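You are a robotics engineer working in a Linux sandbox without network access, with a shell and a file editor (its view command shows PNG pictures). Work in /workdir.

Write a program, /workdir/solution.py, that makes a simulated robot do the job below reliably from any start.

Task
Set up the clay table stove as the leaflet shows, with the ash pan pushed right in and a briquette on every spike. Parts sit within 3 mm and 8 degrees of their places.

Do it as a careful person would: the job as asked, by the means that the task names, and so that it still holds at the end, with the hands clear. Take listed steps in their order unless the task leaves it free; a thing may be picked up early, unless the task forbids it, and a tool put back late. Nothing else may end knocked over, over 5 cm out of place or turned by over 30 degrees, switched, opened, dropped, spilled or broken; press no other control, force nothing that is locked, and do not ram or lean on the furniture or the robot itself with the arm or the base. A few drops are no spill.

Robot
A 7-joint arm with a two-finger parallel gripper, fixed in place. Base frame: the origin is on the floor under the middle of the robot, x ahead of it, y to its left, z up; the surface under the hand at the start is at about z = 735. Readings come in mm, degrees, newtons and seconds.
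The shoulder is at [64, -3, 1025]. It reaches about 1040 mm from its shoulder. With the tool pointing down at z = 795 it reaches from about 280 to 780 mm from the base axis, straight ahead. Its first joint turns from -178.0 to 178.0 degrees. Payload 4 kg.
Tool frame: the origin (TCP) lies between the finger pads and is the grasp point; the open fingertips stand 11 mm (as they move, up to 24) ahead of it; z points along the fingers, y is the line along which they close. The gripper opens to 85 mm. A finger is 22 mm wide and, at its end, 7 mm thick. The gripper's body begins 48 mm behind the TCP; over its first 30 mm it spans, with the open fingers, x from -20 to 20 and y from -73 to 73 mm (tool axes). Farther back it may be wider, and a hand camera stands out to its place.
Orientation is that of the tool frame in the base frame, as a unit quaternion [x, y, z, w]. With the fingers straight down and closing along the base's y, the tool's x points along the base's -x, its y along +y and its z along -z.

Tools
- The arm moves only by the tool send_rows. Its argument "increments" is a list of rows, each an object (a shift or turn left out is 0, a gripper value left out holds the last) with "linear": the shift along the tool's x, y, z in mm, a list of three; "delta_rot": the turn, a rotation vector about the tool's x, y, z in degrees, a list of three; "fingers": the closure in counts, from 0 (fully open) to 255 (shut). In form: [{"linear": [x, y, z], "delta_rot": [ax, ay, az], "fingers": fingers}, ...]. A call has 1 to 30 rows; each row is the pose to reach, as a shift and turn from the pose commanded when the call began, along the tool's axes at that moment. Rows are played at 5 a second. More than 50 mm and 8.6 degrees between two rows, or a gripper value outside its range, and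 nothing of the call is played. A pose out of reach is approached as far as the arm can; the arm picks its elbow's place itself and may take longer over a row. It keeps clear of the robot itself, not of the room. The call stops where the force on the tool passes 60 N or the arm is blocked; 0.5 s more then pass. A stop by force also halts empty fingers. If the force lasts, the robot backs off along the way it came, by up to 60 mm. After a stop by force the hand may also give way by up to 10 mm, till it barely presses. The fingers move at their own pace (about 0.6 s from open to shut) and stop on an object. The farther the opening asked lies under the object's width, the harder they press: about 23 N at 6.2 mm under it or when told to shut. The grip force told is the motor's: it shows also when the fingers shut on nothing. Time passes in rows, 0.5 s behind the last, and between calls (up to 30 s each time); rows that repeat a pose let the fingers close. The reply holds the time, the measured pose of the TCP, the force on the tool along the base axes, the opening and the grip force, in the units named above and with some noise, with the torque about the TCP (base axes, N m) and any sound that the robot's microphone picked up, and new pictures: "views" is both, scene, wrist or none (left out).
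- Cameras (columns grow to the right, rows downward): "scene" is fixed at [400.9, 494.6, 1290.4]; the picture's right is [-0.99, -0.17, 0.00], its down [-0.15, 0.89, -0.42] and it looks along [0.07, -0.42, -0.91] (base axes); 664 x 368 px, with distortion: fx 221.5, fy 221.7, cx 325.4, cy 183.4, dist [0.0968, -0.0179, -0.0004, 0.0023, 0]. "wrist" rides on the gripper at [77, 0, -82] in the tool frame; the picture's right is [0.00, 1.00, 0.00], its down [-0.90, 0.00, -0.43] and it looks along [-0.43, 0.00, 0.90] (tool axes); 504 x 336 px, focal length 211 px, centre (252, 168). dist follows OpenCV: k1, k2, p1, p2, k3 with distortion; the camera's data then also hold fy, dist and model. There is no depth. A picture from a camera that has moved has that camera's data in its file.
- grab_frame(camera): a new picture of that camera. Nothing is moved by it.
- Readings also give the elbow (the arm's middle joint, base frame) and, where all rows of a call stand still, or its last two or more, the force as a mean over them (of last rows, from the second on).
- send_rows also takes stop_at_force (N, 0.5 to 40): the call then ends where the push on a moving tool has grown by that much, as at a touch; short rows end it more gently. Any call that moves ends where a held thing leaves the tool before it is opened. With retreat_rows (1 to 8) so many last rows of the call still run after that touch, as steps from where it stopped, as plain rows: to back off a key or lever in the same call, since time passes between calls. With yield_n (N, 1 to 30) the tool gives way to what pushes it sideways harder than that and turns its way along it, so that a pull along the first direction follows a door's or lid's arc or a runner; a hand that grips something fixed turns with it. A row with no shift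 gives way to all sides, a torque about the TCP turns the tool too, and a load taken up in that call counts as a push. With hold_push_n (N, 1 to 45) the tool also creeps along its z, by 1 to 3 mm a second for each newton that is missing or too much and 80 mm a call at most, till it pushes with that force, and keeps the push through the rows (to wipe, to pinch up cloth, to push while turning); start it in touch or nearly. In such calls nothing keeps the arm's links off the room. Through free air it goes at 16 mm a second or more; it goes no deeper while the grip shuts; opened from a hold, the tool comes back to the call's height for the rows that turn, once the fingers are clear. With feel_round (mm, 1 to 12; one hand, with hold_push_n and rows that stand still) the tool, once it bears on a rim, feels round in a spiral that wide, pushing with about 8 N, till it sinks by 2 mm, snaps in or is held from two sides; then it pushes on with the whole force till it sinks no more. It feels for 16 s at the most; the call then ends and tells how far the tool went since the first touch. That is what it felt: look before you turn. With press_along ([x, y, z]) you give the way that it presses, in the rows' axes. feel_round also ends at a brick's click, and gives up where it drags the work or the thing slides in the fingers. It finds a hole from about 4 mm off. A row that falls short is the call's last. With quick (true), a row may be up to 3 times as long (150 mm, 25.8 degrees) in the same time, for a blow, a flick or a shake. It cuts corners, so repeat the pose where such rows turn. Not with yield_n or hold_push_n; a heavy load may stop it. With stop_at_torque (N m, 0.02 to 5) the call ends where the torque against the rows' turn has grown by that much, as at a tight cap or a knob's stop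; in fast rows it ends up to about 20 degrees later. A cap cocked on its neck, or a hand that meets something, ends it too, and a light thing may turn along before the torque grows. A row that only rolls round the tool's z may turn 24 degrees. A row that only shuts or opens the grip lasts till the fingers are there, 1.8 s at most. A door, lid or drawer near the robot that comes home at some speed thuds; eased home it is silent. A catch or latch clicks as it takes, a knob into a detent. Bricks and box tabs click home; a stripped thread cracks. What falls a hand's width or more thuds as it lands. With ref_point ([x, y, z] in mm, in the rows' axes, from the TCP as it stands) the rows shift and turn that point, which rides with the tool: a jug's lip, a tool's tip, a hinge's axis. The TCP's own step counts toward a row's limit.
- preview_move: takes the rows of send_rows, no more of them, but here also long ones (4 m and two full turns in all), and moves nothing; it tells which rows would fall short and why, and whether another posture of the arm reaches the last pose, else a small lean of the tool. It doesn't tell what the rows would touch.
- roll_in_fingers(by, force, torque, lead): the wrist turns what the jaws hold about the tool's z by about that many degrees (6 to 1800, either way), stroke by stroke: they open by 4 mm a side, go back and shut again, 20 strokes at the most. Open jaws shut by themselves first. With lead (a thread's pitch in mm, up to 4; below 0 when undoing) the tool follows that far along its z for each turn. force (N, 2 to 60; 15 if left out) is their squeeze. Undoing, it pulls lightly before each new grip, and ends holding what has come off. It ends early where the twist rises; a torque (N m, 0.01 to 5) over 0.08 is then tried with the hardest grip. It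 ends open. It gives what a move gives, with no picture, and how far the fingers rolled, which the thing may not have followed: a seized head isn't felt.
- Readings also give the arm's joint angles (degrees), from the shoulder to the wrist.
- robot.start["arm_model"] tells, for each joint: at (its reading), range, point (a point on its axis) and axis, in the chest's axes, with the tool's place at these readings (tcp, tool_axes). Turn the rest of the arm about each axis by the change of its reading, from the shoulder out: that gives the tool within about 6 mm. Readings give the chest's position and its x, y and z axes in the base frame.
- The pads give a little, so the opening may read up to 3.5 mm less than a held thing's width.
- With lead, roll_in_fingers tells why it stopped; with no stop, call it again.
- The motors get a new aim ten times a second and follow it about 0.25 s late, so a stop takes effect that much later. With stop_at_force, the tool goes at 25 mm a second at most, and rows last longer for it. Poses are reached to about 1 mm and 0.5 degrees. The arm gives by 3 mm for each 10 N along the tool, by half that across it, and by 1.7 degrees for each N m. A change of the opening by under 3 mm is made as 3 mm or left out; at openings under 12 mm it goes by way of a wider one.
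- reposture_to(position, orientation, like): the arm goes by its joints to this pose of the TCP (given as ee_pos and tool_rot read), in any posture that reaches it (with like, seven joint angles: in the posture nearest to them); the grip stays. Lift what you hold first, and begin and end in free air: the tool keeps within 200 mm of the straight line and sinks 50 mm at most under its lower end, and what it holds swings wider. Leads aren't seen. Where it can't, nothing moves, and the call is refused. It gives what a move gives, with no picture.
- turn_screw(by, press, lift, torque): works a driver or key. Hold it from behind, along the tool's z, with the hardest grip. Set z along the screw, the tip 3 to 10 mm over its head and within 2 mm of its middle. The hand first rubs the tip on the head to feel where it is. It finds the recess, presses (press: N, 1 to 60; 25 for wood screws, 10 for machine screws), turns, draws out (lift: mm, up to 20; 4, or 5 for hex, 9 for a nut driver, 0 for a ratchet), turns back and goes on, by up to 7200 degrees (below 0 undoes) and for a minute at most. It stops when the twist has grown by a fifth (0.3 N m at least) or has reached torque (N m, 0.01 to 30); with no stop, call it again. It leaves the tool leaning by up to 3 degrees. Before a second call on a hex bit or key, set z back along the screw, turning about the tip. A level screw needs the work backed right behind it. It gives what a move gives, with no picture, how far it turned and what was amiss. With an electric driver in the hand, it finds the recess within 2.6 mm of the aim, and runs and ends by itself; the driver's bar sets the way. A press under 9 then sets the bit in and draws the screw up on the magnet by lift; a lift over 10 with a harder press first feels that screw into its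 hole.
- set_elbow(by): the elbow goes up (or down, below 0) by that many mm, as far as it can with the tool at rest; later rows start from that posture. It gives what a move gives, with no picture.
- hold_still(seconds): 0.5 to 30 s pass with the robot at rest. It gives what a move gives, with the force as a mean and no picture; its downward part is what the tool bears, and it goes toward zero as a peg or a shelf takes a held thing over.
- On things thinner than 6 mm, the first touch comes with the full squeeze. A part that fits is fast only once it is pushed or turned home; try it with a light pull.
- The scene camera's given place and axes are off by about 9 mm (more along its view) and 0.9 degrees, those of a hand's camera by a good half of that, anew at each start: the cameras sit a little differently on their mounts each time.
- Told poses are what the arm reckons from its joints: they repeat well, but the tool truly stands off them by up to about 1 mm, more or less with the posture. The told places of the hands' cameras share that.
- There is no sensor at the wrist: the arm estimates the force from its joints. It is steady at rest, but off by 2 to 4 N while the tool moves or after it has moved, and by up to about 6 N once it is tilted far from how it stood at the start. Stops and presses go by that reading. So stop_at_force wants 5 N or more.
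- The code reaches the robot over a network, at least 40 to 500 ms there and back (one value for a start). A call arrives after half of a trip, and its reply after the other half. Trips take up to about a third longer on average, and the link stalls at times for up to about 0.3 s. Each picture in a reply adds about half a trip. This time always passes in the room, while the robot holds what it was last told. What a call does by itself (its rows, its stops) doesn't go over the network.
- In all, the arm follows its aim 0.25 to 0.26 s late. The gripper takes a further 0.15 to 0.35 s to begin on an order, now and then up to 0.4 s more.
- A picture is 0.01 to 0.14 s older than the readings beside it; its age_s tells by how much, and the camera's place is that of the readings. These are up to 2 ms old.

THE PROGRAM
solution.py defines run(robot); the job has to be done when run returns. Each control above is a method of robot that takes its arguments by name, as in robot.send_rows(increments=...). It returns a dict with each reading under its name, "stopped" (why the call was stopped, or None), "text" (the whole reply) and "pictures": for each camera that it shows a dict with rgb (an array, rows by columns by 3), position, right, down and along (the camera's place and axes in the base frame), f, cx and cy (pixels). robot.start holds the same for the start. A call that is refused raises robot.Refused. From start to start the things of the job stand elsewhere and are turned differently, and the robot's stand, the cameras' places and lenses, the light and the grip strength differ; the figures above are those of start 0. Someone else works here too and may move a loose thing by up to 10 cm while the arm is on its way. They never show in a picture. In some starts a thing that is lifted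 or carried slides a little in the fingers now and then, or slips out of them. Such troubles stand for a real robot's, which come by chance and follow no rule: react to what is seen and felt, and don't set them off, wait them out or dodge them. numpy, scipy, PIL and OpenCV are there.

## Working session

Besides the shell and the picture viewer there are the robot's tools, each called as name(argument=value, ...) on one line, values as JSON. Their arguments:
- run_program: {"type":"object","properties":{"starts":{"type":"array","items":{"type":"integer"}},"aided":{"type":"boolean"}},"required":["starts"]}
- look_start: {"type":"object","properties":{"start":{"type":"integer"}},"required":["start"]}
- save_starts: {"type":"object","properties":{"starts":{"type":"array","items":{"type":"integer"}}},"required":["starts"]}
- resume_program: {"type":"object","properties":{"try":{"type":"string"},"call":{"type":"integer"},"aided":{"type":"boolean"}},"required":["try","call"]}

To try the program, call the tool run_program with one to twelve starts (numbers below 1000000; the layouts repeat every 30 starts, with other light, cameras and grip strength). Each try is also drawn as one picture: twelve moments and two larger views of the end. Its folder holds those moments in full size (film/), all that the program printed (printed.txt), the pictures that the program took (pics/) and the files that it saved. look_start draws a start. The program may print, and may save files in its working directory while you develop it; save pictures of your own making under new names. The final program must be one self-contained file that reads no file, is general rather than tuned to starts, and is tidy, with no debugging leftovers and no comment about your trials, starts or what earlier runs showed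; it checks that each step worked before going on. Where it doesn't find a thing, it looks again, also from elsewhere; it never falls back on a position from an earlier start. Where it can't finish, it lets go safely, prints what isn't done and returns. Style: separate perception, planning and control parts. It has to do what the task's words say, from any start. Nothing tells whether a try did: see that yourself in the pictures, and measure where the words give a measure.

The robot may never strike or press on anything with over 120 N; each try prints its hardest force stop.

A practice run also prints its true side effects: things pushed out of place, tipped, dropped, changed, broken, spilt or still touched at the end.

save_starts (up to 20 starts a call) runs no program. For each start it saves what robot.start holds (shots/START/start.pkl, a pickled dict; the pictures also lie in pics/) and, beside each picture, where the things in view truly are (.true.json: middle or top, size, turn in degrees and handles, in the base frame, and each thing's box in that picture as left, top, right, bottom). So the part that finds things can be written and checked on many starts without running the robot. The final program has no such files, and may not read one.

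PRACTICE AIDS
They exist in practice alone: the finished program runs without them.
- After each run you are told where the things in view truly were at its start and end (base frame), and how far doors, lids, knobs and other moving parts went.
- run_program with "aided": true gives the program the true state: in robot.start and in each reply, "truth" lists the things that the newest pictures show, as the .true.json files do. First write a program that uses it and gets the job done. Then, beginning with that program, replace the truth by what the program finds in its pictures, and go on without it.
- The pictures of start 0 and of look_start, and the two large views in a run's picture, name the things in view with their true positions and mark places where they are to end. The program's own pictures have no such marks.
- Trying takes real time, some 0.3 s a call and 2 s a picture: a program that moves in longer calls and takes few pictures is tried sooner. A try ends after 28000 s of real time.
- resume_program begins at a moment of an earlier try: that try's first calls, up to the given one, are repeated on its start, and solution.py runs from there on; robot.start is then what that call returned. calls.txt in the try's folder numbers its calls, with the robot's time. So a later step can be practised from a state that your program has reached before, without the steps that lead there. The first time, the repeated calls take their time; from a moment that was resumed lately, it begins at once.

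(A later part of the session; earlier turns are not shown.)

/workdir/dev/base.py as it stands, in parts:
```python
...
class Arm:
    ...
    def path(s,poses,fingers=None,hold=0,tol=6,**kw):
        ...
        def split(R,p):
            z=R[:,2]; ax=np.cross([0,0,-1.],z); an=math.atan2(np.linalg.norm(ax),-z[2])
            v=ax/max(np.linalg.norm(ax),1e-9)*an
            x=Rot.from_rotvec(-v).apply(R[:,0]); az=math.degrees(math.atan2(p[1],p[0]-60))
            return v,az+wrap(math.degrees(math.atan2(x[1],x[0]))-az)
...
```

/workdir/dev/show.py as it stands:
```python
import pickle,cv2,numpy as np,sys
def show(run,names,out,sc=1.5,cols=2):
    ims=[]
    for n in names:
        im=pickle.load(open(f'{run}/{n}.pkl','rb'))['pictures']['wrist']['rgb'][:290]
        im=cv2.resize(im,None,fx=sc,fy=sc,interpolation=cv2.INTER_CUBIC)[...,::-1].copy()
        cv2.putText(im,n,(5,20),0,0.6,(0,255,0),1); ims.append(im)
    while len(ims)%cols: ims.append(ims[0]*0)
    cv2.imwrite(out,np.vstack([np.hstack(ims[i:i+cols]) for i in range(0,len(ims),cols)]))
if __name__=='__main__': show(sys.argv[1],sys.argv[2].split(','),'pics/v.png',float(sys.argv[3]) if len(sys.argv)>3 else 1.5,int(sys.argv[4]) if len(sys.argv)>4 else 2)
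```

View /workdir/pics/v.png

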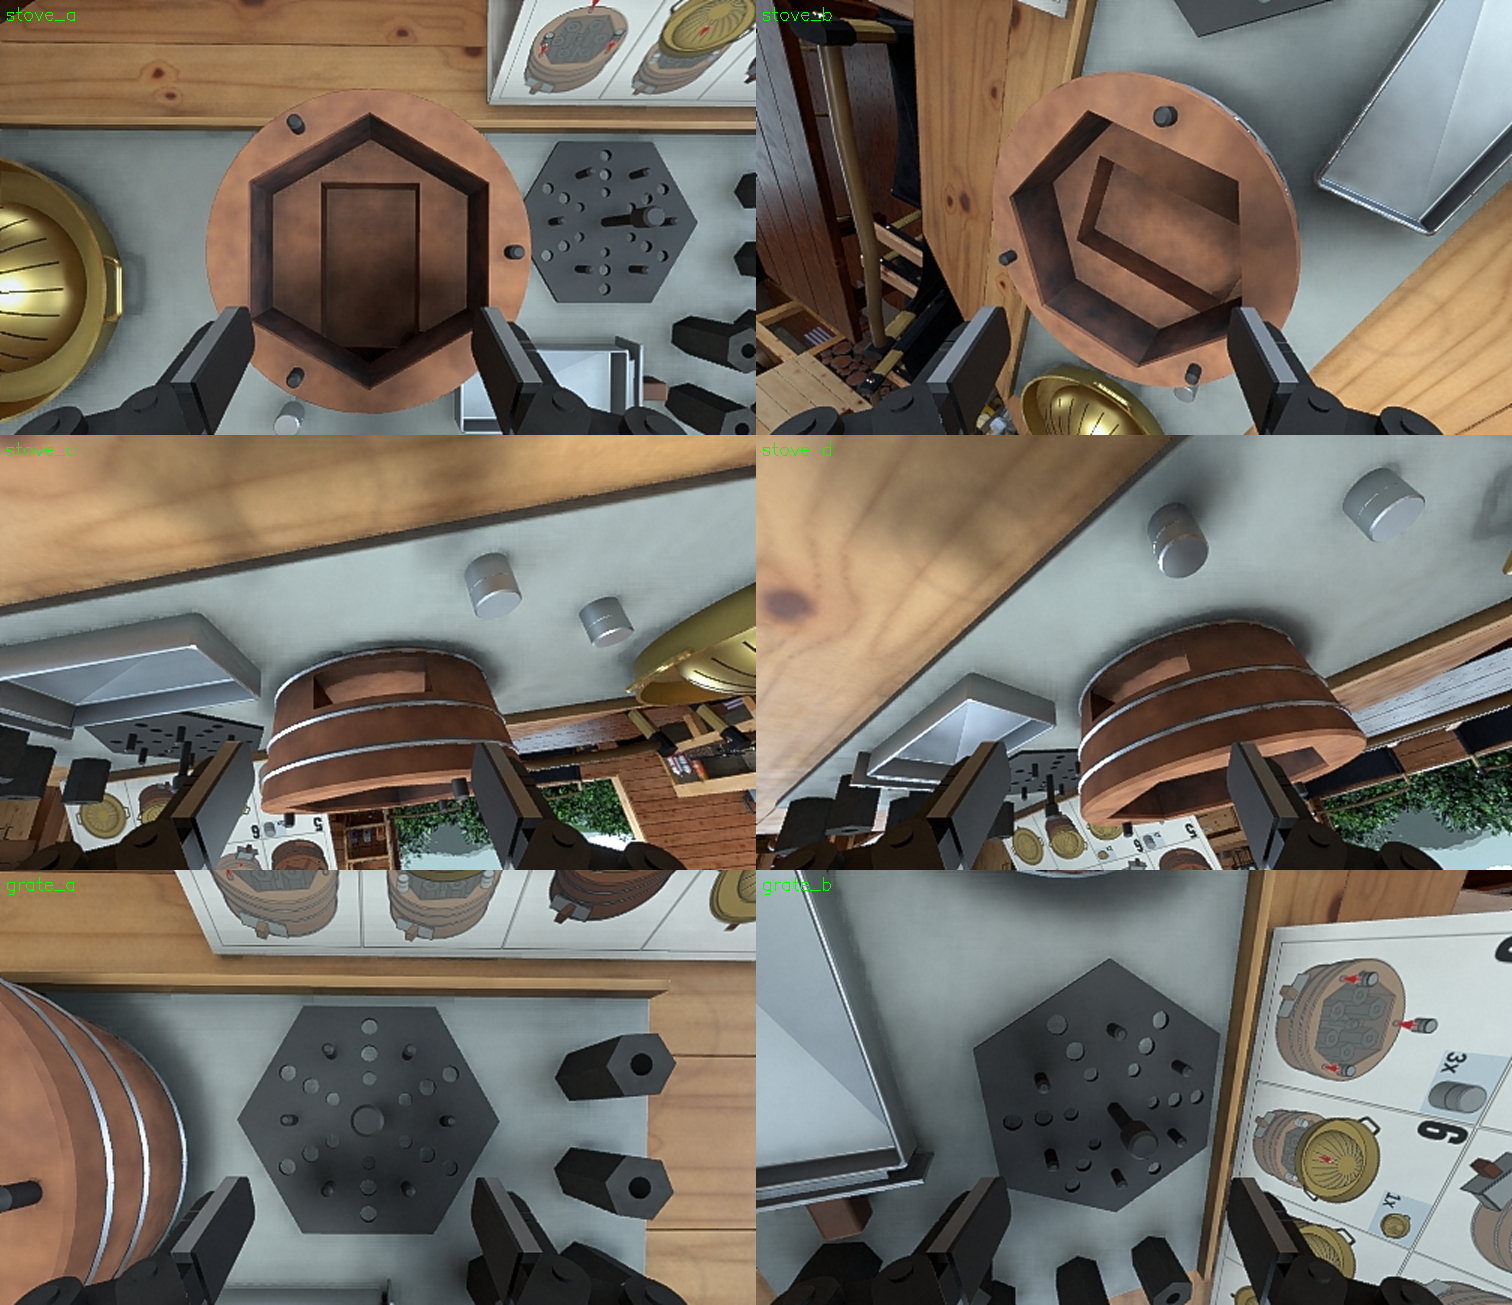

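```bash
cd /workdir; python3 dev/show.py runs/006_start0 ash_a,ash_b,ash_c,ash_d,briq_a,rest_a,pan_a,pan_b,pan_c,stove_b2 1.4
```

```text
(no output)
```

View /workdir/pics/v.png

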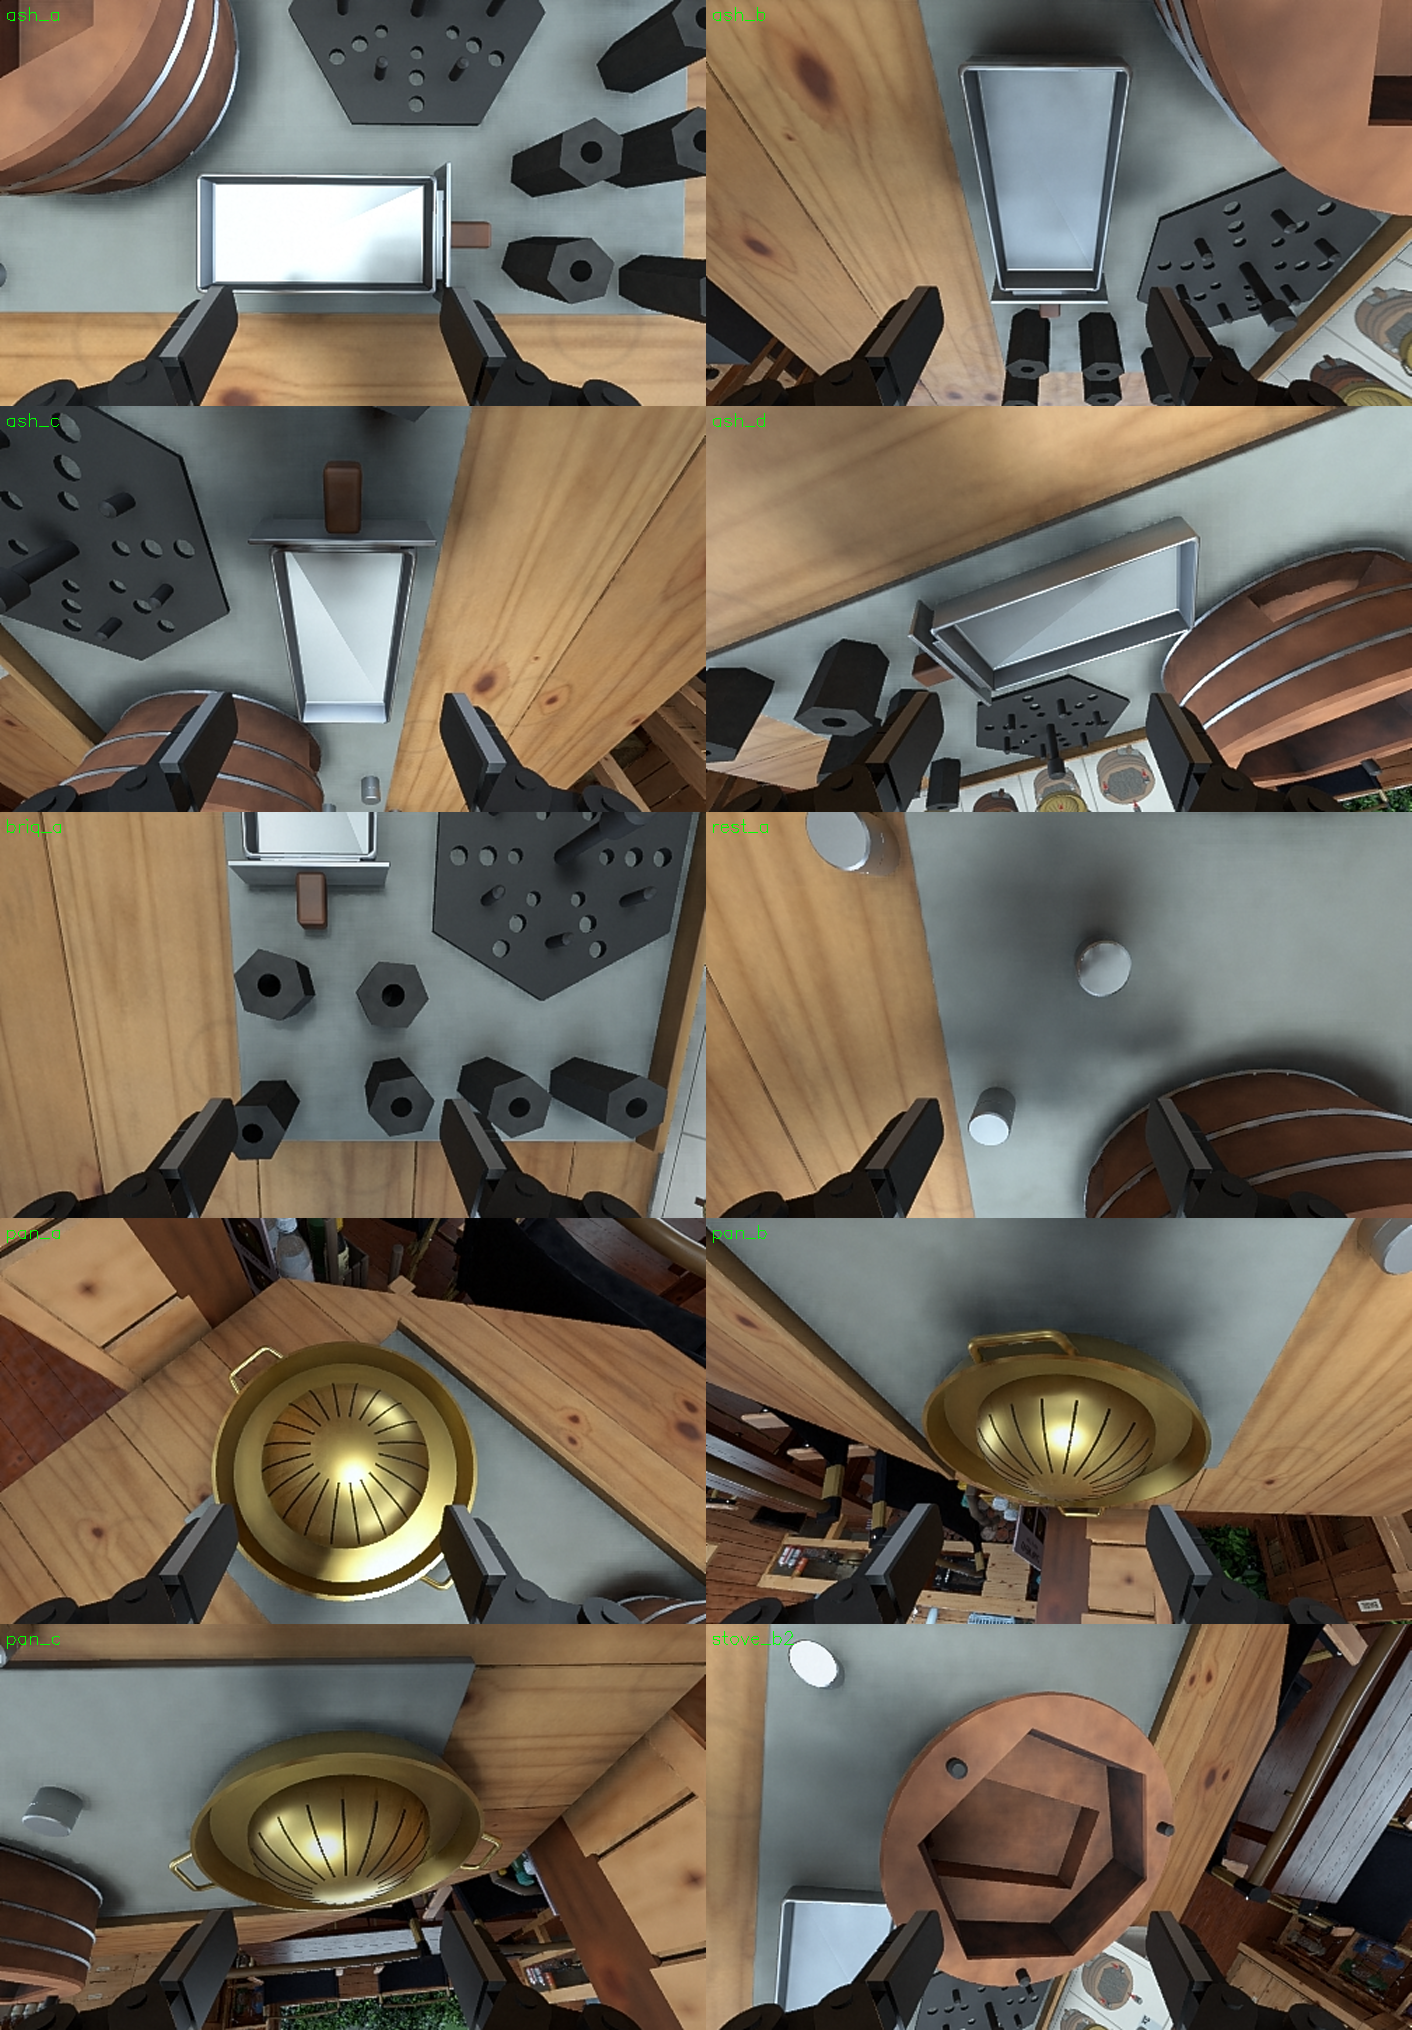

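```bash
cd /workdir; cat > dev/ba.py <<'EOF'
import pickle,cv2,numpy as np,glob,sys,itertools
from scipy.spatial.transform import Rotation as Rot
from scipy.optimize import least_squares
np.set_printoptions(precision=2,suppress=True,linewidth=200)
def load(run):
    V={}
    for f in sorted(glob.glob(run+'/*.pkl')):
        d=pickle.load(open(f,'rb'))
        if 'pictures' in d: V[f.split('/')[-1][:-4]]=d
    return V
if __name__=='__main__':
    V=load(sys.argv[1]); P=[v['pictures']['wrist'] for v in V.values()]
    for n,v in V.items():
        p=v['pictures']['wrist'];R=Rot.from_quat(v['state']['tool_rot']).as_matrix()
        print(n,R.T@(p['position']-v['state']['ee_pos']),np.round(R.T@p['along']*1000),np.round(R.T@p['right']*1000),p['age_s'])
    sift=cv2.SIFT_create(contrastThreshold=0.02,enable_precise_upscale=True)
    m=np.full((336,504),255,np.uint8);m[195:]=0;m[195:290,175:310]=255
    K=[sift.detectAndCompute(cv2.cvtColor(p['rgb'],cv2.COLOR_RGB2GRAY),m) for p in P]
    def rays(p,uv,x):
        Rc=np.stack([p['right'],p['down'],p['along']],1)
        d=np.c_[(uv[:,0]+.5-p['cx'])/p['f'],(uv[:,1]+.5-p['cy'])/p['f'],np.ones(len(uv))]
        d=d@(Rc@Rot.from_rotvec(x[3:6],degrees=True).as_matrix()).T
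        return p['position']+Rc@x[:3],d/np.linalg.norm(d,axis=1)[:,None]
    def res(i,j,a,b,x):
        o1,d1=rays(P[i],a,x);o2,d2=rays(P[j],b,x)
        n=np.cross(d1,d2);nn=np.linalg.norm(n,axis=1)
        t=np.einsum('ij,ij->i',np.cross(o2-o1,d2),n)/nn**2
        return (n@(o2-o1))/nn/np.maximum(t,100)*211,o1+d1*t[:,None],nn
    M=[]
    for i,j in itertools.combinations(range(len(P)),2):
        mm=[a for a,b in cv2.BFMatcher().knnMatch(K[i][1],K[j][1],k=2) if a.distance<.7*b.distance]
        if len(mm)<3: continue
        a=np.array([K[i][0][q.queryIdx].pt for q in mm]);b=np.array([K[j][0][q.trainIdx].pt for q in mm])
        r,X,nn=res(i,j,a,b,np.zeros(6));ok=(abs(r)<15)&(abs(X[:,2]-800)<120)&(nn>.1)
        if ok.sum()>2:M.append((i,j,a[ok],b[ok]))
    x=np.zeros(6)
    for s in(3,1,.4):
        o=least_squares(lambda x:np.concatenate([res(*m,x)[0] for m in M]),x,loss='cauchy',f_scale=s);x=o.x
    print(x,len(o.fun),np.median(abs(o.fun)))
    X=np.concatenate([res(*m,x)[1] for m in M])[abs(o.fun)<.5]; print(np.histogram(X[:,2],np.arange(730,750,1)))
EOF
python3 dev/ba.py runs/006_start0; grep -c None all.txt
```

```text
ash_a [ 76.16  -0.69 -82.  ] [-428.    2.  903.] [   1. 1000.   -1.] 0.107
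ash_b [ 77.58  -0.6  -82.07] [-432.    0.  902.] [  -1. 1000.   -1.] 0.101
ash_c [ 76.26   0.99 -81.64] [-428.   -2.  904.] [  -1. 1000.    2.] 0.107
ash_d [ 77.51   0.49 -82.1 ] [-432.   -1.  902.] [   1. 1000.    2.] 0.114
briq_a [ 78.02  -0.73 -81.14] [-434.    1.  901.] [   1. 1000.   -0.] 0.112
grate_a [ 76.31  -0.77 -81.95] [-429.    2.  903.] [   0. 1000.   -2.] 0.119
grate_b [ 77.8   -0.45 -81.92] [-432.    3.  902.] [   1. 1000.   -2.] 0.113
pan_a [ 77.19  -1.01 -81.42] [-432.    2.  902.] [   2. 1000.   -2.] 0.092
pan_b [ 76.21   1.11 -81.51] [-428.   -0.  904.] [   0. 1000.    0.] 0.11
pan_c [ 77.36   0.57 -82.15] [-432.   -1.  902.] [   1. 1000.    2.] 0.101
rest_a [ 77.49  -0.77 -81.81] [-432.    1.  902.] [   0. 1000.   -1.] 0.115
stove_a [ 76.26  -0.69 -82.05] [-429.    3.  903.] [   2. 1000.   -3.] 0.107
stove_b [ 76.24   0.19 -82.07] [-428.   -0.  904.] [   1. 1000.    0.] 0.115
stove_b2 [ 77.68  -0.55 -81.71] [-433.    1.  901.] [   1. 1000.   -0.] 0.092
stove_c [ 77.4    0.35 -82.02] [-432.   -1.  902.] [   2. 1000.    2.] 0.097
stove_d [ 77.71  -0.25 -82.13] [-431.    1.  902.] [   1. 1000.   -1.] 0.118
[ 5.29  0.98  2.41  0.48  0.33 -0.12] 58 0.26824861100266106
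(array([1, 0, 0, 0, 0, 0, 0, 0, 0, 0, 0, 0, 0, 0, 0, 0, 0, 0, 2]), array([730, 731, 732, 733, 734, 735, 736, 737, 738, 739, 740, 741, 742, 743, 744, 745, 746, 747, 748, 749]))
30
```

```bash
cd /workdir; cat > dev/crop.py <<'EOF'
import pickle,cv2,numpy as np,sys
def crop(f,x0,y0,w,h,sc,rot=False,gam=1):
    im=pickle.load(open(f,'rb'))['pictures']['wrist']['rgb'][y0:y0+h,x0:x0+w]
    im=(255*(im/255.)**gam).astype(np.uint8)
    if rot: im=im[::-1,::-1]
    return cv2.resize(im,None,fx=sc,fy=sc,interpolation=cv2.INTER_CUBIC)[...,::-1]
EOF
python3 - <<'EOF'
import sys;sys.path.insert(0,'dev')
from crop import *
r='runs/006_start0/';l='runs/004_start0/'
a=[crop(r+'ash_a.pkl',260,105,120,110,4),crop(r+'ash_d.pkl',125,120,120,110,4,True),crop(r+'stove_c.pkl',185,115,120,110,4,True)]
b=[crop(l+'leaf1.pkl',150,135,120,110,4,True,.8),crop(l+'leaf4.pkl',240,100,120,110,4,True),crop(l+'leaf3.pkl',140,95,120,110,4,True)]
cv2.imwrite('pics/v.png',np.vstack([np.hstack(a),np.hstack(b)]))
EOF
```

```text
(no output)
```

View /workdir/pics/v.png

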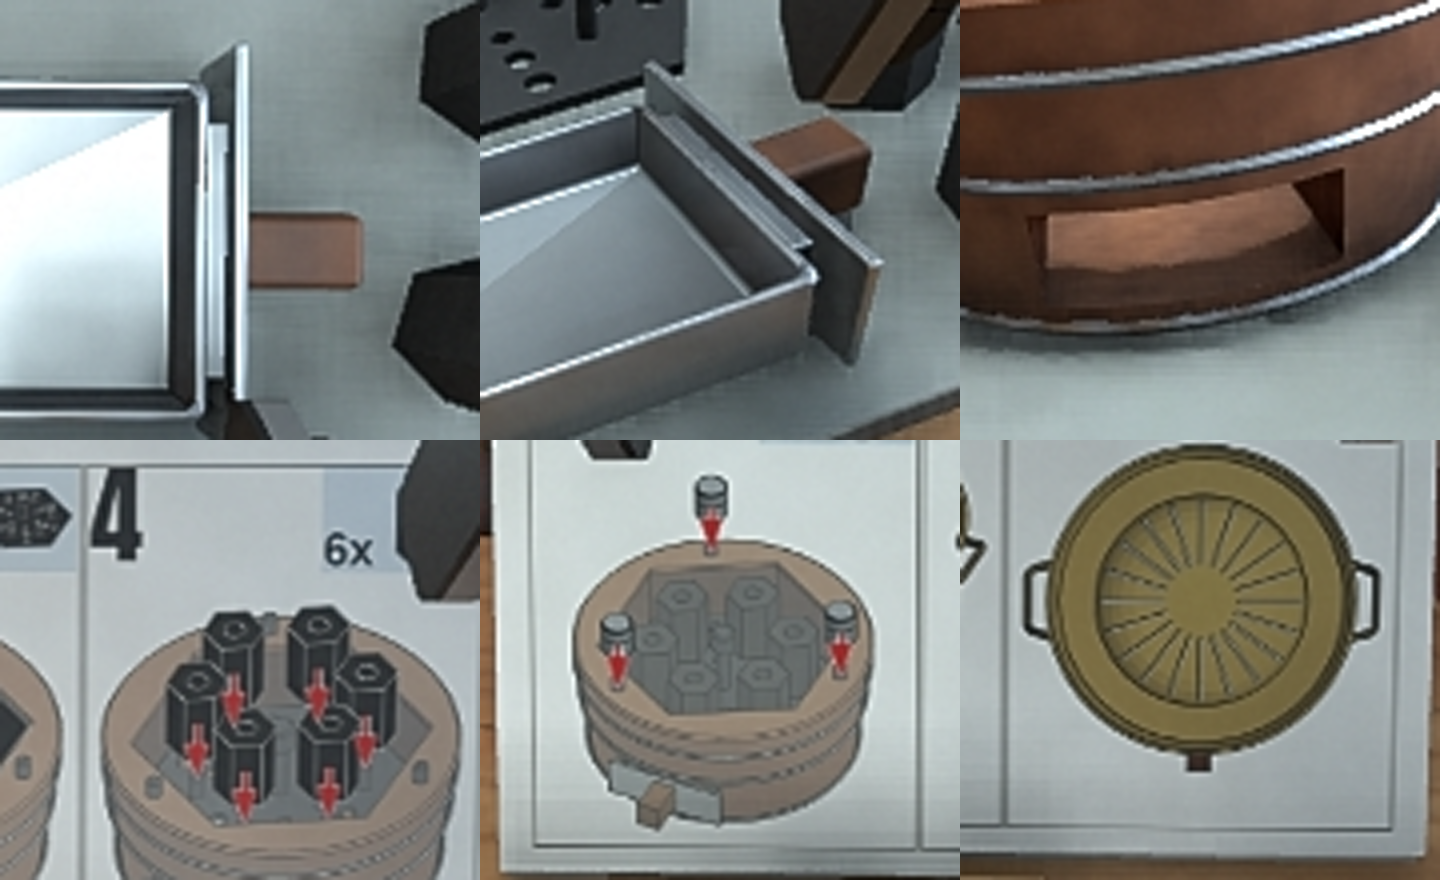

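```bash
cd /workdir; cat > dev/meas.py <<'EOF'
import pickle,cv2,numpy as np,glob,sys
from scipy.spatial.transform import Rotation as Rot
from scipy.spatial import ConvexHull
from scipy.optimize import least_squares
np.set_printoptions(precision=2,suppress=True,linewidth=200)
def Rz(a): return Rot.from_euler('z',a,degrees=True).as_matrix()
class V:
    def __init__(s,f,useee=False):
        d=pickle.load(open(f,'rb'));p=d['pictures']['wrist'];s.name=f.split('/')[-1][:-4];s.d=d
        s.rgb=p['rgb'];s.img=s.rgb.astype(np.float32)
        s.o=np.array(p['position']);s.R=Rot.from_matrix(np.stack([p['right'],p['down'],p['along']],1)).as_matrix()
        if useee:
            R=Rot.from_quat(d['state']['tool_rot']).as_matrix();s.o=np.array(d['state']['ee_pos'])+R@[77,0,-82]
            s.R=R@np.array([[0,1,0],[-.9026,0,-.4305],[-.4305,0,.9026]]).T
        s.f=p['f'];s.c=np.array([p['cx'],p['cy']])-.5
        m=np.ones((336,504),np.uint8)
        cv2.fillPoly(m,[np.array([[0,275],[60,262],[148,198],[176,198],[176,240],[150,290],[330,290],[308,240],[308,198],[338,198],[430,262],[504,275],[504,336],[0,336]])],0)
        m[:2]=0;m[:,:2]=0;m[:,-2:]=0;s.mask=m
    def pose(s,c): return s.o+s.R@c[:3],s.R@Rot.from_rotvec(c[3:6],degrees=True).as_matrix()
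    def proj(s,P,c):
        o,R=s.pose(c);q=(P-o)@R
        return q[:,:2]/np.maximum(q[:,2:],1)*s.f+s.c
    def back(s,uv,z,c):
        o,R=s.pose(c);d=R@np.r_[(np.array(uv)-s.c)/s.f,1];return o+d*(z-o[2])/d[2]
def seg(a,b,n=8):
    a=np.array(a,float);b=np.array(b,float);t=(np.arange(n)+1)/(n+1)
    return np.c_[a+(b-a)*t[:,None],np.tile((b-a)/np.linalg.norm(b-a),(n,1))]
def loop(P,n=8): return np.vstack([seg(P[i],P[(i+1)%len(P)],n) for i in range(len(P))])
def ring(r,z,n=24,c=(0,0),a0=0,a1=360):
    a=np.radians(a0+(a1-a0)*(np.arange(n)+.5)/n);return np.c_[c[0]+r*np.cos(a),c[1]+r*np.sin(a),0*a+z,-np.sin(a),np.cos(a),0*a]
def ngon(r,z,n=6,a0=0,c=(0,0)):
    a=np.radians(a0+360*np.arange(n)/n);return np.c_[c[0]+r*np.cos(a),c[1]+r*np.sin(a),0*a+z]
def rect(x0,x1,y0,y1,z): return np.array([[x0,y0,z],[x1,y0,z],[x1,y1,z],[x0,y1,z]],float)
def sides(eye,r,z0,z1,c=(0,0),n=4):
    d=eye[:2]-c;a=np.arctan2(d[1],d[0]);b=np.arccos(min(1,r/np.linalg.norm(d)))
    return np.vstack([seg([c[0]+r*np.cos(t),c[1]+r*np.sin(t),z0],[c[0]+r*np.cos(t),c[1]+r*np.sin(t),z1],n) for t in(a-b,a+b)])
def solid(*P): return np.unique(np.round(ConvexHull(np.vstack(P)).equations,5),axis=0)
def hidden(P,eye,solids,eps=.4):
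    h=np.zeros(len(P),bool);d=eye-P
    for S in solids:
        a=P@S[:,:3].T+S[:,3]+eps;b=d@S[:,:3].T;t=-a/np.where(abs(b)<1e-9,1e-9,b)
        h|=np.maximum(np.where(b<0,t,0).max(1),0)<np.minimum(np.where(b>=0,t,1).min(1),1)
    return h
def search(v,uv,n,R,thr=4):
    s=np.arange(-R-1,R+1.01,.5);t=np.c_[-n[:,1],n[:,0]];pr=0
    for k in(-1,0,1):
        q=(uv+k*t)[:,None]+s[None,:,None]*n[:,None]
        pr=pr+cv2.remap(v.img,q[...,0].astype(np.float32),q[...,1].astype(np.float32),cv2.INTER_CUBIC)/3
    g=np.sqrt(((pr[:,2:]-pr[:,:-2])**2).mean(2));s=s[1:-1]
    pk=(g[:,1:-1]>=g[:,:-2])&(g[:,1:-1]>g[:,2:])
    sc=np.sqrt(g[:,1:-1])*pk*np.exp(-.5*(s[1:-1]/R*1.3)**2);i=sc.argmax(1)+1;r=np.arange(len(i))
    a,b,c=g[r,i-1],g[r,i],g[r,i+1]
    return s[i]+.25*(a-c)/np.minimum(a-2*b+c,-1e-6),(b>thr)&(sc.max(1)>0)
def fit(build,par,free,views,Rs=(5,3,2,1.5,1.5),cam=None,out=None,sc=2,quiet=False):
    """build(par,eye)->(edges Nx6, solids thunk) in world frame"""
    par=dict(par);keys=list(free)
    def C(p): return np.array([p.get('c%d'%i,0) for i in range(6)])
    for R in Rs:
        M=[]
        for v in views:
            eye=v.pose(C(par))[0];E,so=build(par,eye);uv=v.proj(E[:,:3],C(par));t=v.proj(E[:,:3]+E[:,3:]*.1,C(par))-uv
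            t/=np.maximum(np.linalg.norm(t,axis=1),1e-9)[:,None];n=np.c_[-t[:,1],t[:,0]]
            ij=np.clip(np.round(uv),0,[503,335]).astype(int);vis=(v.mask[ij[:,1],ij[:,0]]>0)&~hidden(E[:,:3],eye,so())
            d,ok=search(v,uv,n,R);ok&=vis;M.append((v,eye,ok,n[ok],(uv+n*d[:,None])[ok],vis))
        def res(x):
            p={**par,**dict(zip(keys,x))}
            return np.concatenate([((v.proj(build(p,eye)[0][ok,:3],C(p))-q)*n).sum(1) for v,eye,ok,n,q,_ in M]+[(x-x0)*.02])
        x0=np.array([par[k] for k in keys],float)
        if not keys: break
        o=least_squares(res,x0,loss='cauchy',f_scale=R/5,max_nfev=8,diff_step=None,x_scale=1.);par.update(zip(keys,o.x))
    if keys and not quiet:
        sd=np.sqrt(np.diag(np.linalg.inv(o.jac.T@o.jac)))*.3
        print(' '.join(f'{k}={par[k]:.2f}'+(f'(±{s:.1f})' if s>.15 else '') for k,s in zip(keys,sd)),'| n',len(o.fun),'med',np.median(abs(o.fun)).round(3))
    if out:
        ims=[]
        for v,eye,ok,n,q,vis in M:
            uv=v.proj(build(par,eye)[0][:,:3],C(par))
            if vis.sum()<3: continue
            lo=np.maximum(uv[vis].min(0)-12,0);hi=uv[vis].max(0)+12;k=min(sc*250/max(hi-lo),8)
            im=cv2.warpAffine(v.rgb,np.array([[k,0,-k*lo[0]],[0,k,-k*lo[1]]]),(int(sc*250),)*2,flags=cv2.INTER_CUBIC)
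            im=(255*(im/255.)**.75).astype(np.uint8)[...,::-1].copy()
            for u,g in zip(uv[vis],ok[vis]): cv2.circle(im,tuple(np.round((u-lo)*k*16).astype(int)),16,(0,255,0) if g else(0,0,255),-1,cv2.LINE_AA,4)
            ims.append(im)
        while len(ims)%3: ims.append(ims[0]*0)
        cv2.imwrite(out,np.vstack([np.hstack(ims[i:i+3]) for i in range(0,len(ims),3)]))
    return par
def place(E,so,x,y,z,yaw):
    R=Rz(yaw);t=np.array([x,y,z])
    return np.c_[E[:,:3]@R.T+t,E[:,3:]@R.T],lambda:[np.c_[S[:,:3]@R.T,S[:,3]-(S[:,:3]@R.T)@t] for S in so()]
CK=['c%d'%i for i in range(6)]
EOF
cat > dev/m1.py <<'EOF'
from meas import *
r='/workdir/runs/006_start0/'
for useee in (False,True):
    vs=[V(r+n+'.pkl',useee) for n in 'stove_a stove_b stove_b2 grate_a grate_b ash_a ash_c briq_a'.split()]
    c=np.array([5.29,0.98,2.41,0.48,0.33,-0.12])
    def b(p,eye):
        E=np.vstack([ring(p['R'],p['zt'],60),loop(ngon(p['H'],p['zt']),10)])
        A,_=place(E,list,p['x'],p['y'],0,p['yaw'])
        B,_=place(loop(ngon(p['GH'],p['gz']),10),list,p['gx'],p['gy'],0,p['gyaw'])
        return np.vstack([A,B]),lambda:[solid(ngon(100,745,24,0,(672,294)),ngon(113,p['zt']-1,24,0,(672,294)))]
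    par=dict(R=114,zt=845,H=96,x=672,y=294,yaw=0,GH=93.5,gz=749,gx=702,gy=59,gyaw=30,**dict(zip(CK,c)))
    par=fit(b,par,par.keys(),vs,(8,5,3,2,1.5,1.5),out='/workdir/pics/v.png',sc=1.6)
EOF
cd dev; python3 m1.py
```

```text
R=112.96 zt=844.37(±0.2) H=96.91 x=671.67 y=294.31 yaw=-0.09 GH=94.08 gz=748.50(±0.3) gx=701.71 gy=59.18 gyaw=29.87 c0=5.42 c1=0.97(±0.2) c2=-4.70(±0.2) c3=0.03 c4=0.31 c5=-0.08 | n 653 med 0.139
R=112.94 zt=844.44(±0.2) H=96.94 x=671.97 y=294.34 yaw=0.02 GH=94.31 gz=748.03(±0.2) gx=701.91 gy=58.93 gyaw=30.00 c0=4.34 c1=0.97(±0.2) c2=-4.63(±0.2) c3=0.04 c4=0.52 c5=-0.16 | n 650 med 0.132
```

```bash
cd /workdir/dev; cat > m2.py <<'EOF'
from meas import *
r='/workdir/runs/006_start0/'
VS=lambda s:[V(r+n+'.pkl',True) for n in s.split()]
cal=dict(zip(CK,[4.34,.97,-4.63,.04,.52,-.16]))
c=np.array(list(cal.values()))
v=VS('stove_a')[0]
for uv,z in [((370,141),800),((370,141),790),((272,196),795),((322,183),790),((420,183),790),((514,252),858),((295,121),858),((295,380),858)]:
    print(uv,v.back(np.array(uv)/1.5,z,c)-[672,294,0])
def b(p,eye):
    eye=eye-[672,294,0]
    pins=[(p['pr']*np.cos(a),p['pr']*np.sin(a)) for a in np.radians([30,150,270])]
    H=ngon(p['H'],p['zt']);L=ngon(p['H2'],p['zl'])
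    E=[ring(p['R'],p['zt'],60),loop(H,10),loop(L,10)]+[seg(a,b,4) for a,b in zip(H,L)]
    w=p['w'];xe=p['xe']
    E+=[seg([-60,s*w,p['zl']],[xe,s*w,p['zl']]) for s in(1,-1)]+[seg([xe,-w,p['zl']],[xe,w,p['zl']])]
    E+=[seg([-95,s*w,p['zf']],[xe,s*w,p['zf']]) for s in(1,-1)]+[seg([xe,-w,p['zf']],[xe,w,p['zf']])]
    for q in pins: E+=[ring(p['pin'],p['zp'],8,q),sides(eye,p['pin'],p['zt'],p['zp'],q,3)]
    def so():
        S=[]
        O=ngon(113,p['zt'],24);Ob=ngon(100,745,24)
        for i in range(6):
            idx=[(4*i+k)%24 for k in range(5)]
            S.append(solid(O[idx],H[[i,(i+1)%6]],L[[i,(i+1)%6]],(O[idx]+Ob[idx])/2))
        for y0,y1 in((w,80),(-80,-w)): S.append(solid(rect(-70,70,y0,y1,745),rect(-70,70,y0,y1,p['zl'])))
        S.append(solid(rect(xe,90,-w,w,745),rect(xe,90,-w,w,p['zl'])))
        return S
    return place(np.vstack(E),so,672,294.3,0,0)
par=dict(R=113,zt=844.4,H=96.9,H2=96,zl=797,w=42,xe=60,zf=757,pr=98,pin=5,zp=858,**cal)
par=fit(b,par,[k for k in par if k not in CK],VS('stove_a stove_b stove_b2'),(7,5,4,3,2,1.5,1.5),out='/workdir/pics/v.png',sc=2)
EOF
python3 m2.py
```

```text
(370, 141) [ 92.01   0.24 800.  ]
(370, 141) [ 95.44   0.41 790.  ]
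(272, 196) [ 46.5  83.6 795. ]
(322, 183) [ 58.81  41.95 790.  ]
(420, 183) [ 59.21 -43.2  790.  ]
(514, 252) [ -0.15 -95.57 858.  ]
(295, 121) [ 84.86  48.23 858.  ]
(295, 380) [-84.46  47.88 858.  ]
R=112.99 zt=844.36 H=96.96 H2=97.29 zl=790.27 w=42.86 xe=59.78 zf=756.91(±0.2) pr=99.06 pin=4.93 zp=855.20 | n 762 med 0.12
```

View /workdir/pics/v.png

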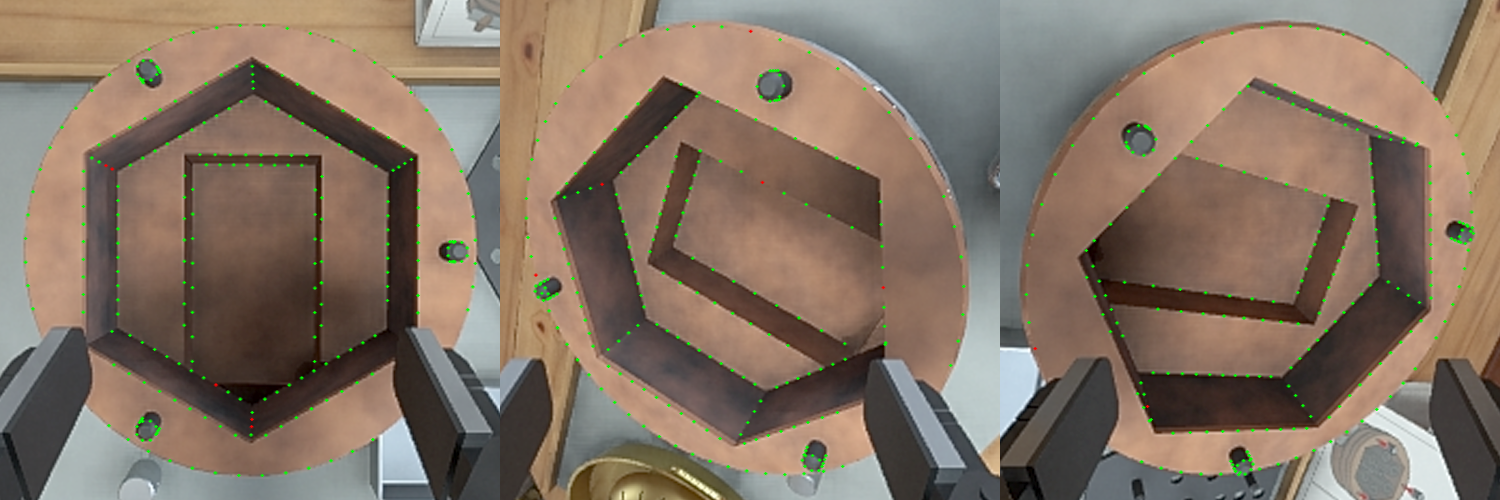

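```bash
cd /workdir/dev; cat > m3.py <<'EOF'
from meas import *
r='/workdir/runs/006_start0/'
VS=lambda s:[V(r+n+'.pkl',True) for n in s.split()]
cal=dict(zip(CK,[4.34,.97,-4.63,.04,.52,-.16]))
c=np.array(list(cal.values()))
v=VS('grate_a')[0]
for uv,z in [((369,1026),749),((369,1053),749),((369,1079),749),((329,1050),765),((329,1055),749),((369,1121),807),((384,1121),807),((287,1120),765)]:
    print(uv,v.back((np.array(uv)-[0,870])/1.5,z,c)-[702,59,0])
def b(p,eye):
    eye=(eye-[702,59,0])@Rz(30)
    E=[loop(ngon(p['H'],p['z']),10)];S=[]
    for k in range(6):
        a=np.radians(60*k);q=p['sr']*np.array([np.cos(a),np.sin(a)])
        E+=[ring(p['s1'],p['sz'],8,q),sides(eye,p['s'],751,p['sz']-3,q,3)]
        S+=[(ngon(p['s']-.3,749,8,0,q),ngon(p['s']-.3,p['sz']-3,8,0,q))]
        for j in '123':
            q=p['h'+j]*np.array([np.cos(a+np.pi/6),np.sin(a+np.pi/6)]);E+=[ring(p['r'+j],p['z'],8,q)]
    E+=[ring(p['k'],p['kz'],16),sides(eye,p['k'],p['kz']-9,p['kz']),sides(eye,p['st'],755,790),ring(p['k'],p['kz0'],16)]
    S+=[(ngon(p['k'],p['kz0'],16),ngon(p['k'],p['kz'],16)),(ngon(p['st'],749,8),ngon(p['st'],800,8))]
    return place(np.vstack(E),lambda:[solid(*s) for s in S],702,59,0,30)
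par=dict(H=93.5,z=749,sr=54,s=4,s1=3,sz=767,h1=30,h2=48,h3=67,r1=5,r2=6,r3=6,k=9,kz=806,st=5,kz0=796,**cal)
par=fit(b,par,[k for k in par if k not in CK],VS('grate_a grate_b ash_a ash_b ash_c briq_a'),(4,3,2,1.5,1.5),out='/workdir/pics/v1.png',sc=2)
def b(p,eye):
    E=[];S=[]
    for i,(x,y,yaw) in enumerate([(520,-26,-46),(588,-31,-35),(595,-96,-79),(665,-96,-68),(735,-96,-57)]):
        q=(x+p['x%d'%i],y+p['y%d'%i]);T=ngon(p['H'],p['z'],6,yaw+30,q);B=ngon(p['H'],745,6,yaw+30,q)
        E+=[loop(T,5),loop(B,4),ring(p['h'],p['z'],12,q)];S+=[(T,B)]
    return np.vstack(E),lambda:[solid(*s) for s in S]
par=dict(H=20,z=797,h=6,**{a+str(i):0 for a in 'xy' for i in range(5)},**cal)
par=fit(b,par,[k for k in par if k not in CK],VS('grate_a ash_a briq_a ash_b'),(3,2,1.5,1.5))
def b(p,eye):
    w,y0,y1,zt=p['w'],p['y0'],p['y1'],p['zt']
    T=rect(-w,w,y0,y1,zt);B=rect(-p['wb'],p['wb'],y0+1,p['y1b'],745)
    F0=rect(-p['fw'],p['fw'],p['f0'],p['f1'],p['fz']);F1=F0*[1,1,0]+[0,0,745]
    H0=rect(-p['hw'],p['hw'],p['h0'],p['f0'],p['hz1']);H1=H0*[1,1,0]+[0,0,p['hz0']]
    I=rect(-p['iw'],p['iw'],p['i0'],p['i1'],p['iz'])
    E=[loop(T),loop(B),loop(F0,4),loop(F1,4),loop(H0,4),loop(H1,4),loop(I)]+[seg(a,b,3) for a,b in zip([*F0,*H0[:2]],[*F1,*H1[:2]])]
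    def so():
        S=[solid(F0,F1),solid(H0,H1),solid(B,I)]
        Ti=rect(-w+2,w-2,y0+2,y1-2,zt)
        for i in range(4): k=[i,(i+1)%4];S.append(solid(T[k],B[k],Ti[k],I[k]))
        return S
    return place(np.vstack(E),so,540,111,0,0)
v=VS('ash_a')[0]
for uv,z in [((197,176),769),((435,291),769),((450,163),776),((491,222),770),((491,247),770),((214,184),747),((424,282),747)]:
    print(uv,v.back((np.array(uv))/1.4,z,c)-[540,111,0])
par=dict(w=40,y0=-60,y1=98.5,zt=771,wb=39,y1b=97,fw=47,f0=-70,f1=-68,fz=776,hw=8,h0=-98.5,hz1=769,hz0=751,iw=37,i0=-58,i1=95,iz=747,**cal)
par=fit(b,par,[k for k in par if k not in CK],VS('ash_a ash_b ash_c ash_d briq_a stove_c'),(3,3,2,1.5,1.5),out='/workdir/pics/v.png',sc=2)
EOF
python3 m3.py
```

```text
(369, 1026) [ 66.69  -0.13 749.  ]
(369, 1053) [ 47.51  -0.26 749.  ]
(369, 1079) [ 29.01  -0.38 749.  ]
(329, 1050) [ 45.95  25.9  765.  ]
(329, 1055) [ 45.84  28.18 749.  ]
(369, 1121) [ -0.46  -1.51 807.  ]
(384, 1121) [ -0.4   -9.46 807.  ]
(287, 1120) [ -0.5   53.39 765.  ]
H=93.66 z=749.48 sr=54.02 s=3.88 s1=3.93 sz=766.54 h1=29.91 h2=48.03 h3=67.00 r1=4.61 r2=5.68 r3=5.71 k=9.01 kz=804.52 st=4.84 kz0=790.78 | n 1430 med 0.225
H=20.06 z=796.61 h=6.23 x0=-0.14 x1=-0.25 x2=-0.20 x3=-0.16 x4=-0.02 y0=0.13 y1=-0.01 y2=0.07 y3=-0.13 y4=-0.16 | n 684 med 0.102
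(197, 176) [ 37.4   96.17 769.  ]
(435, 291) [-37.99 -61.49 769.  ]
(450, 163) [ 45.48 -68.4  776.  ]
(491, 222) [  8.11 -98.01 770.  ]
(491, 247) [ -8.45 -98.17 770.  ]
(214, 184) [ 35.67  95.07 747.  ]
(424, 282) [-35.78 -59.71 747.  ]
w=39.18 y0=-58.68 y1=96.87 zt=768.11 wb=39.53 y1b=97.44 fw=46.52 f0=-68.85 f1=-68.78 fz=775.02 hw=8.75 h0=-98.34 hz1=767.63 hz0=749.85(±0.3) iw=35.55 i0=-58.49 i1=95.51 iz=749.12 | n 676 med 0.277
```

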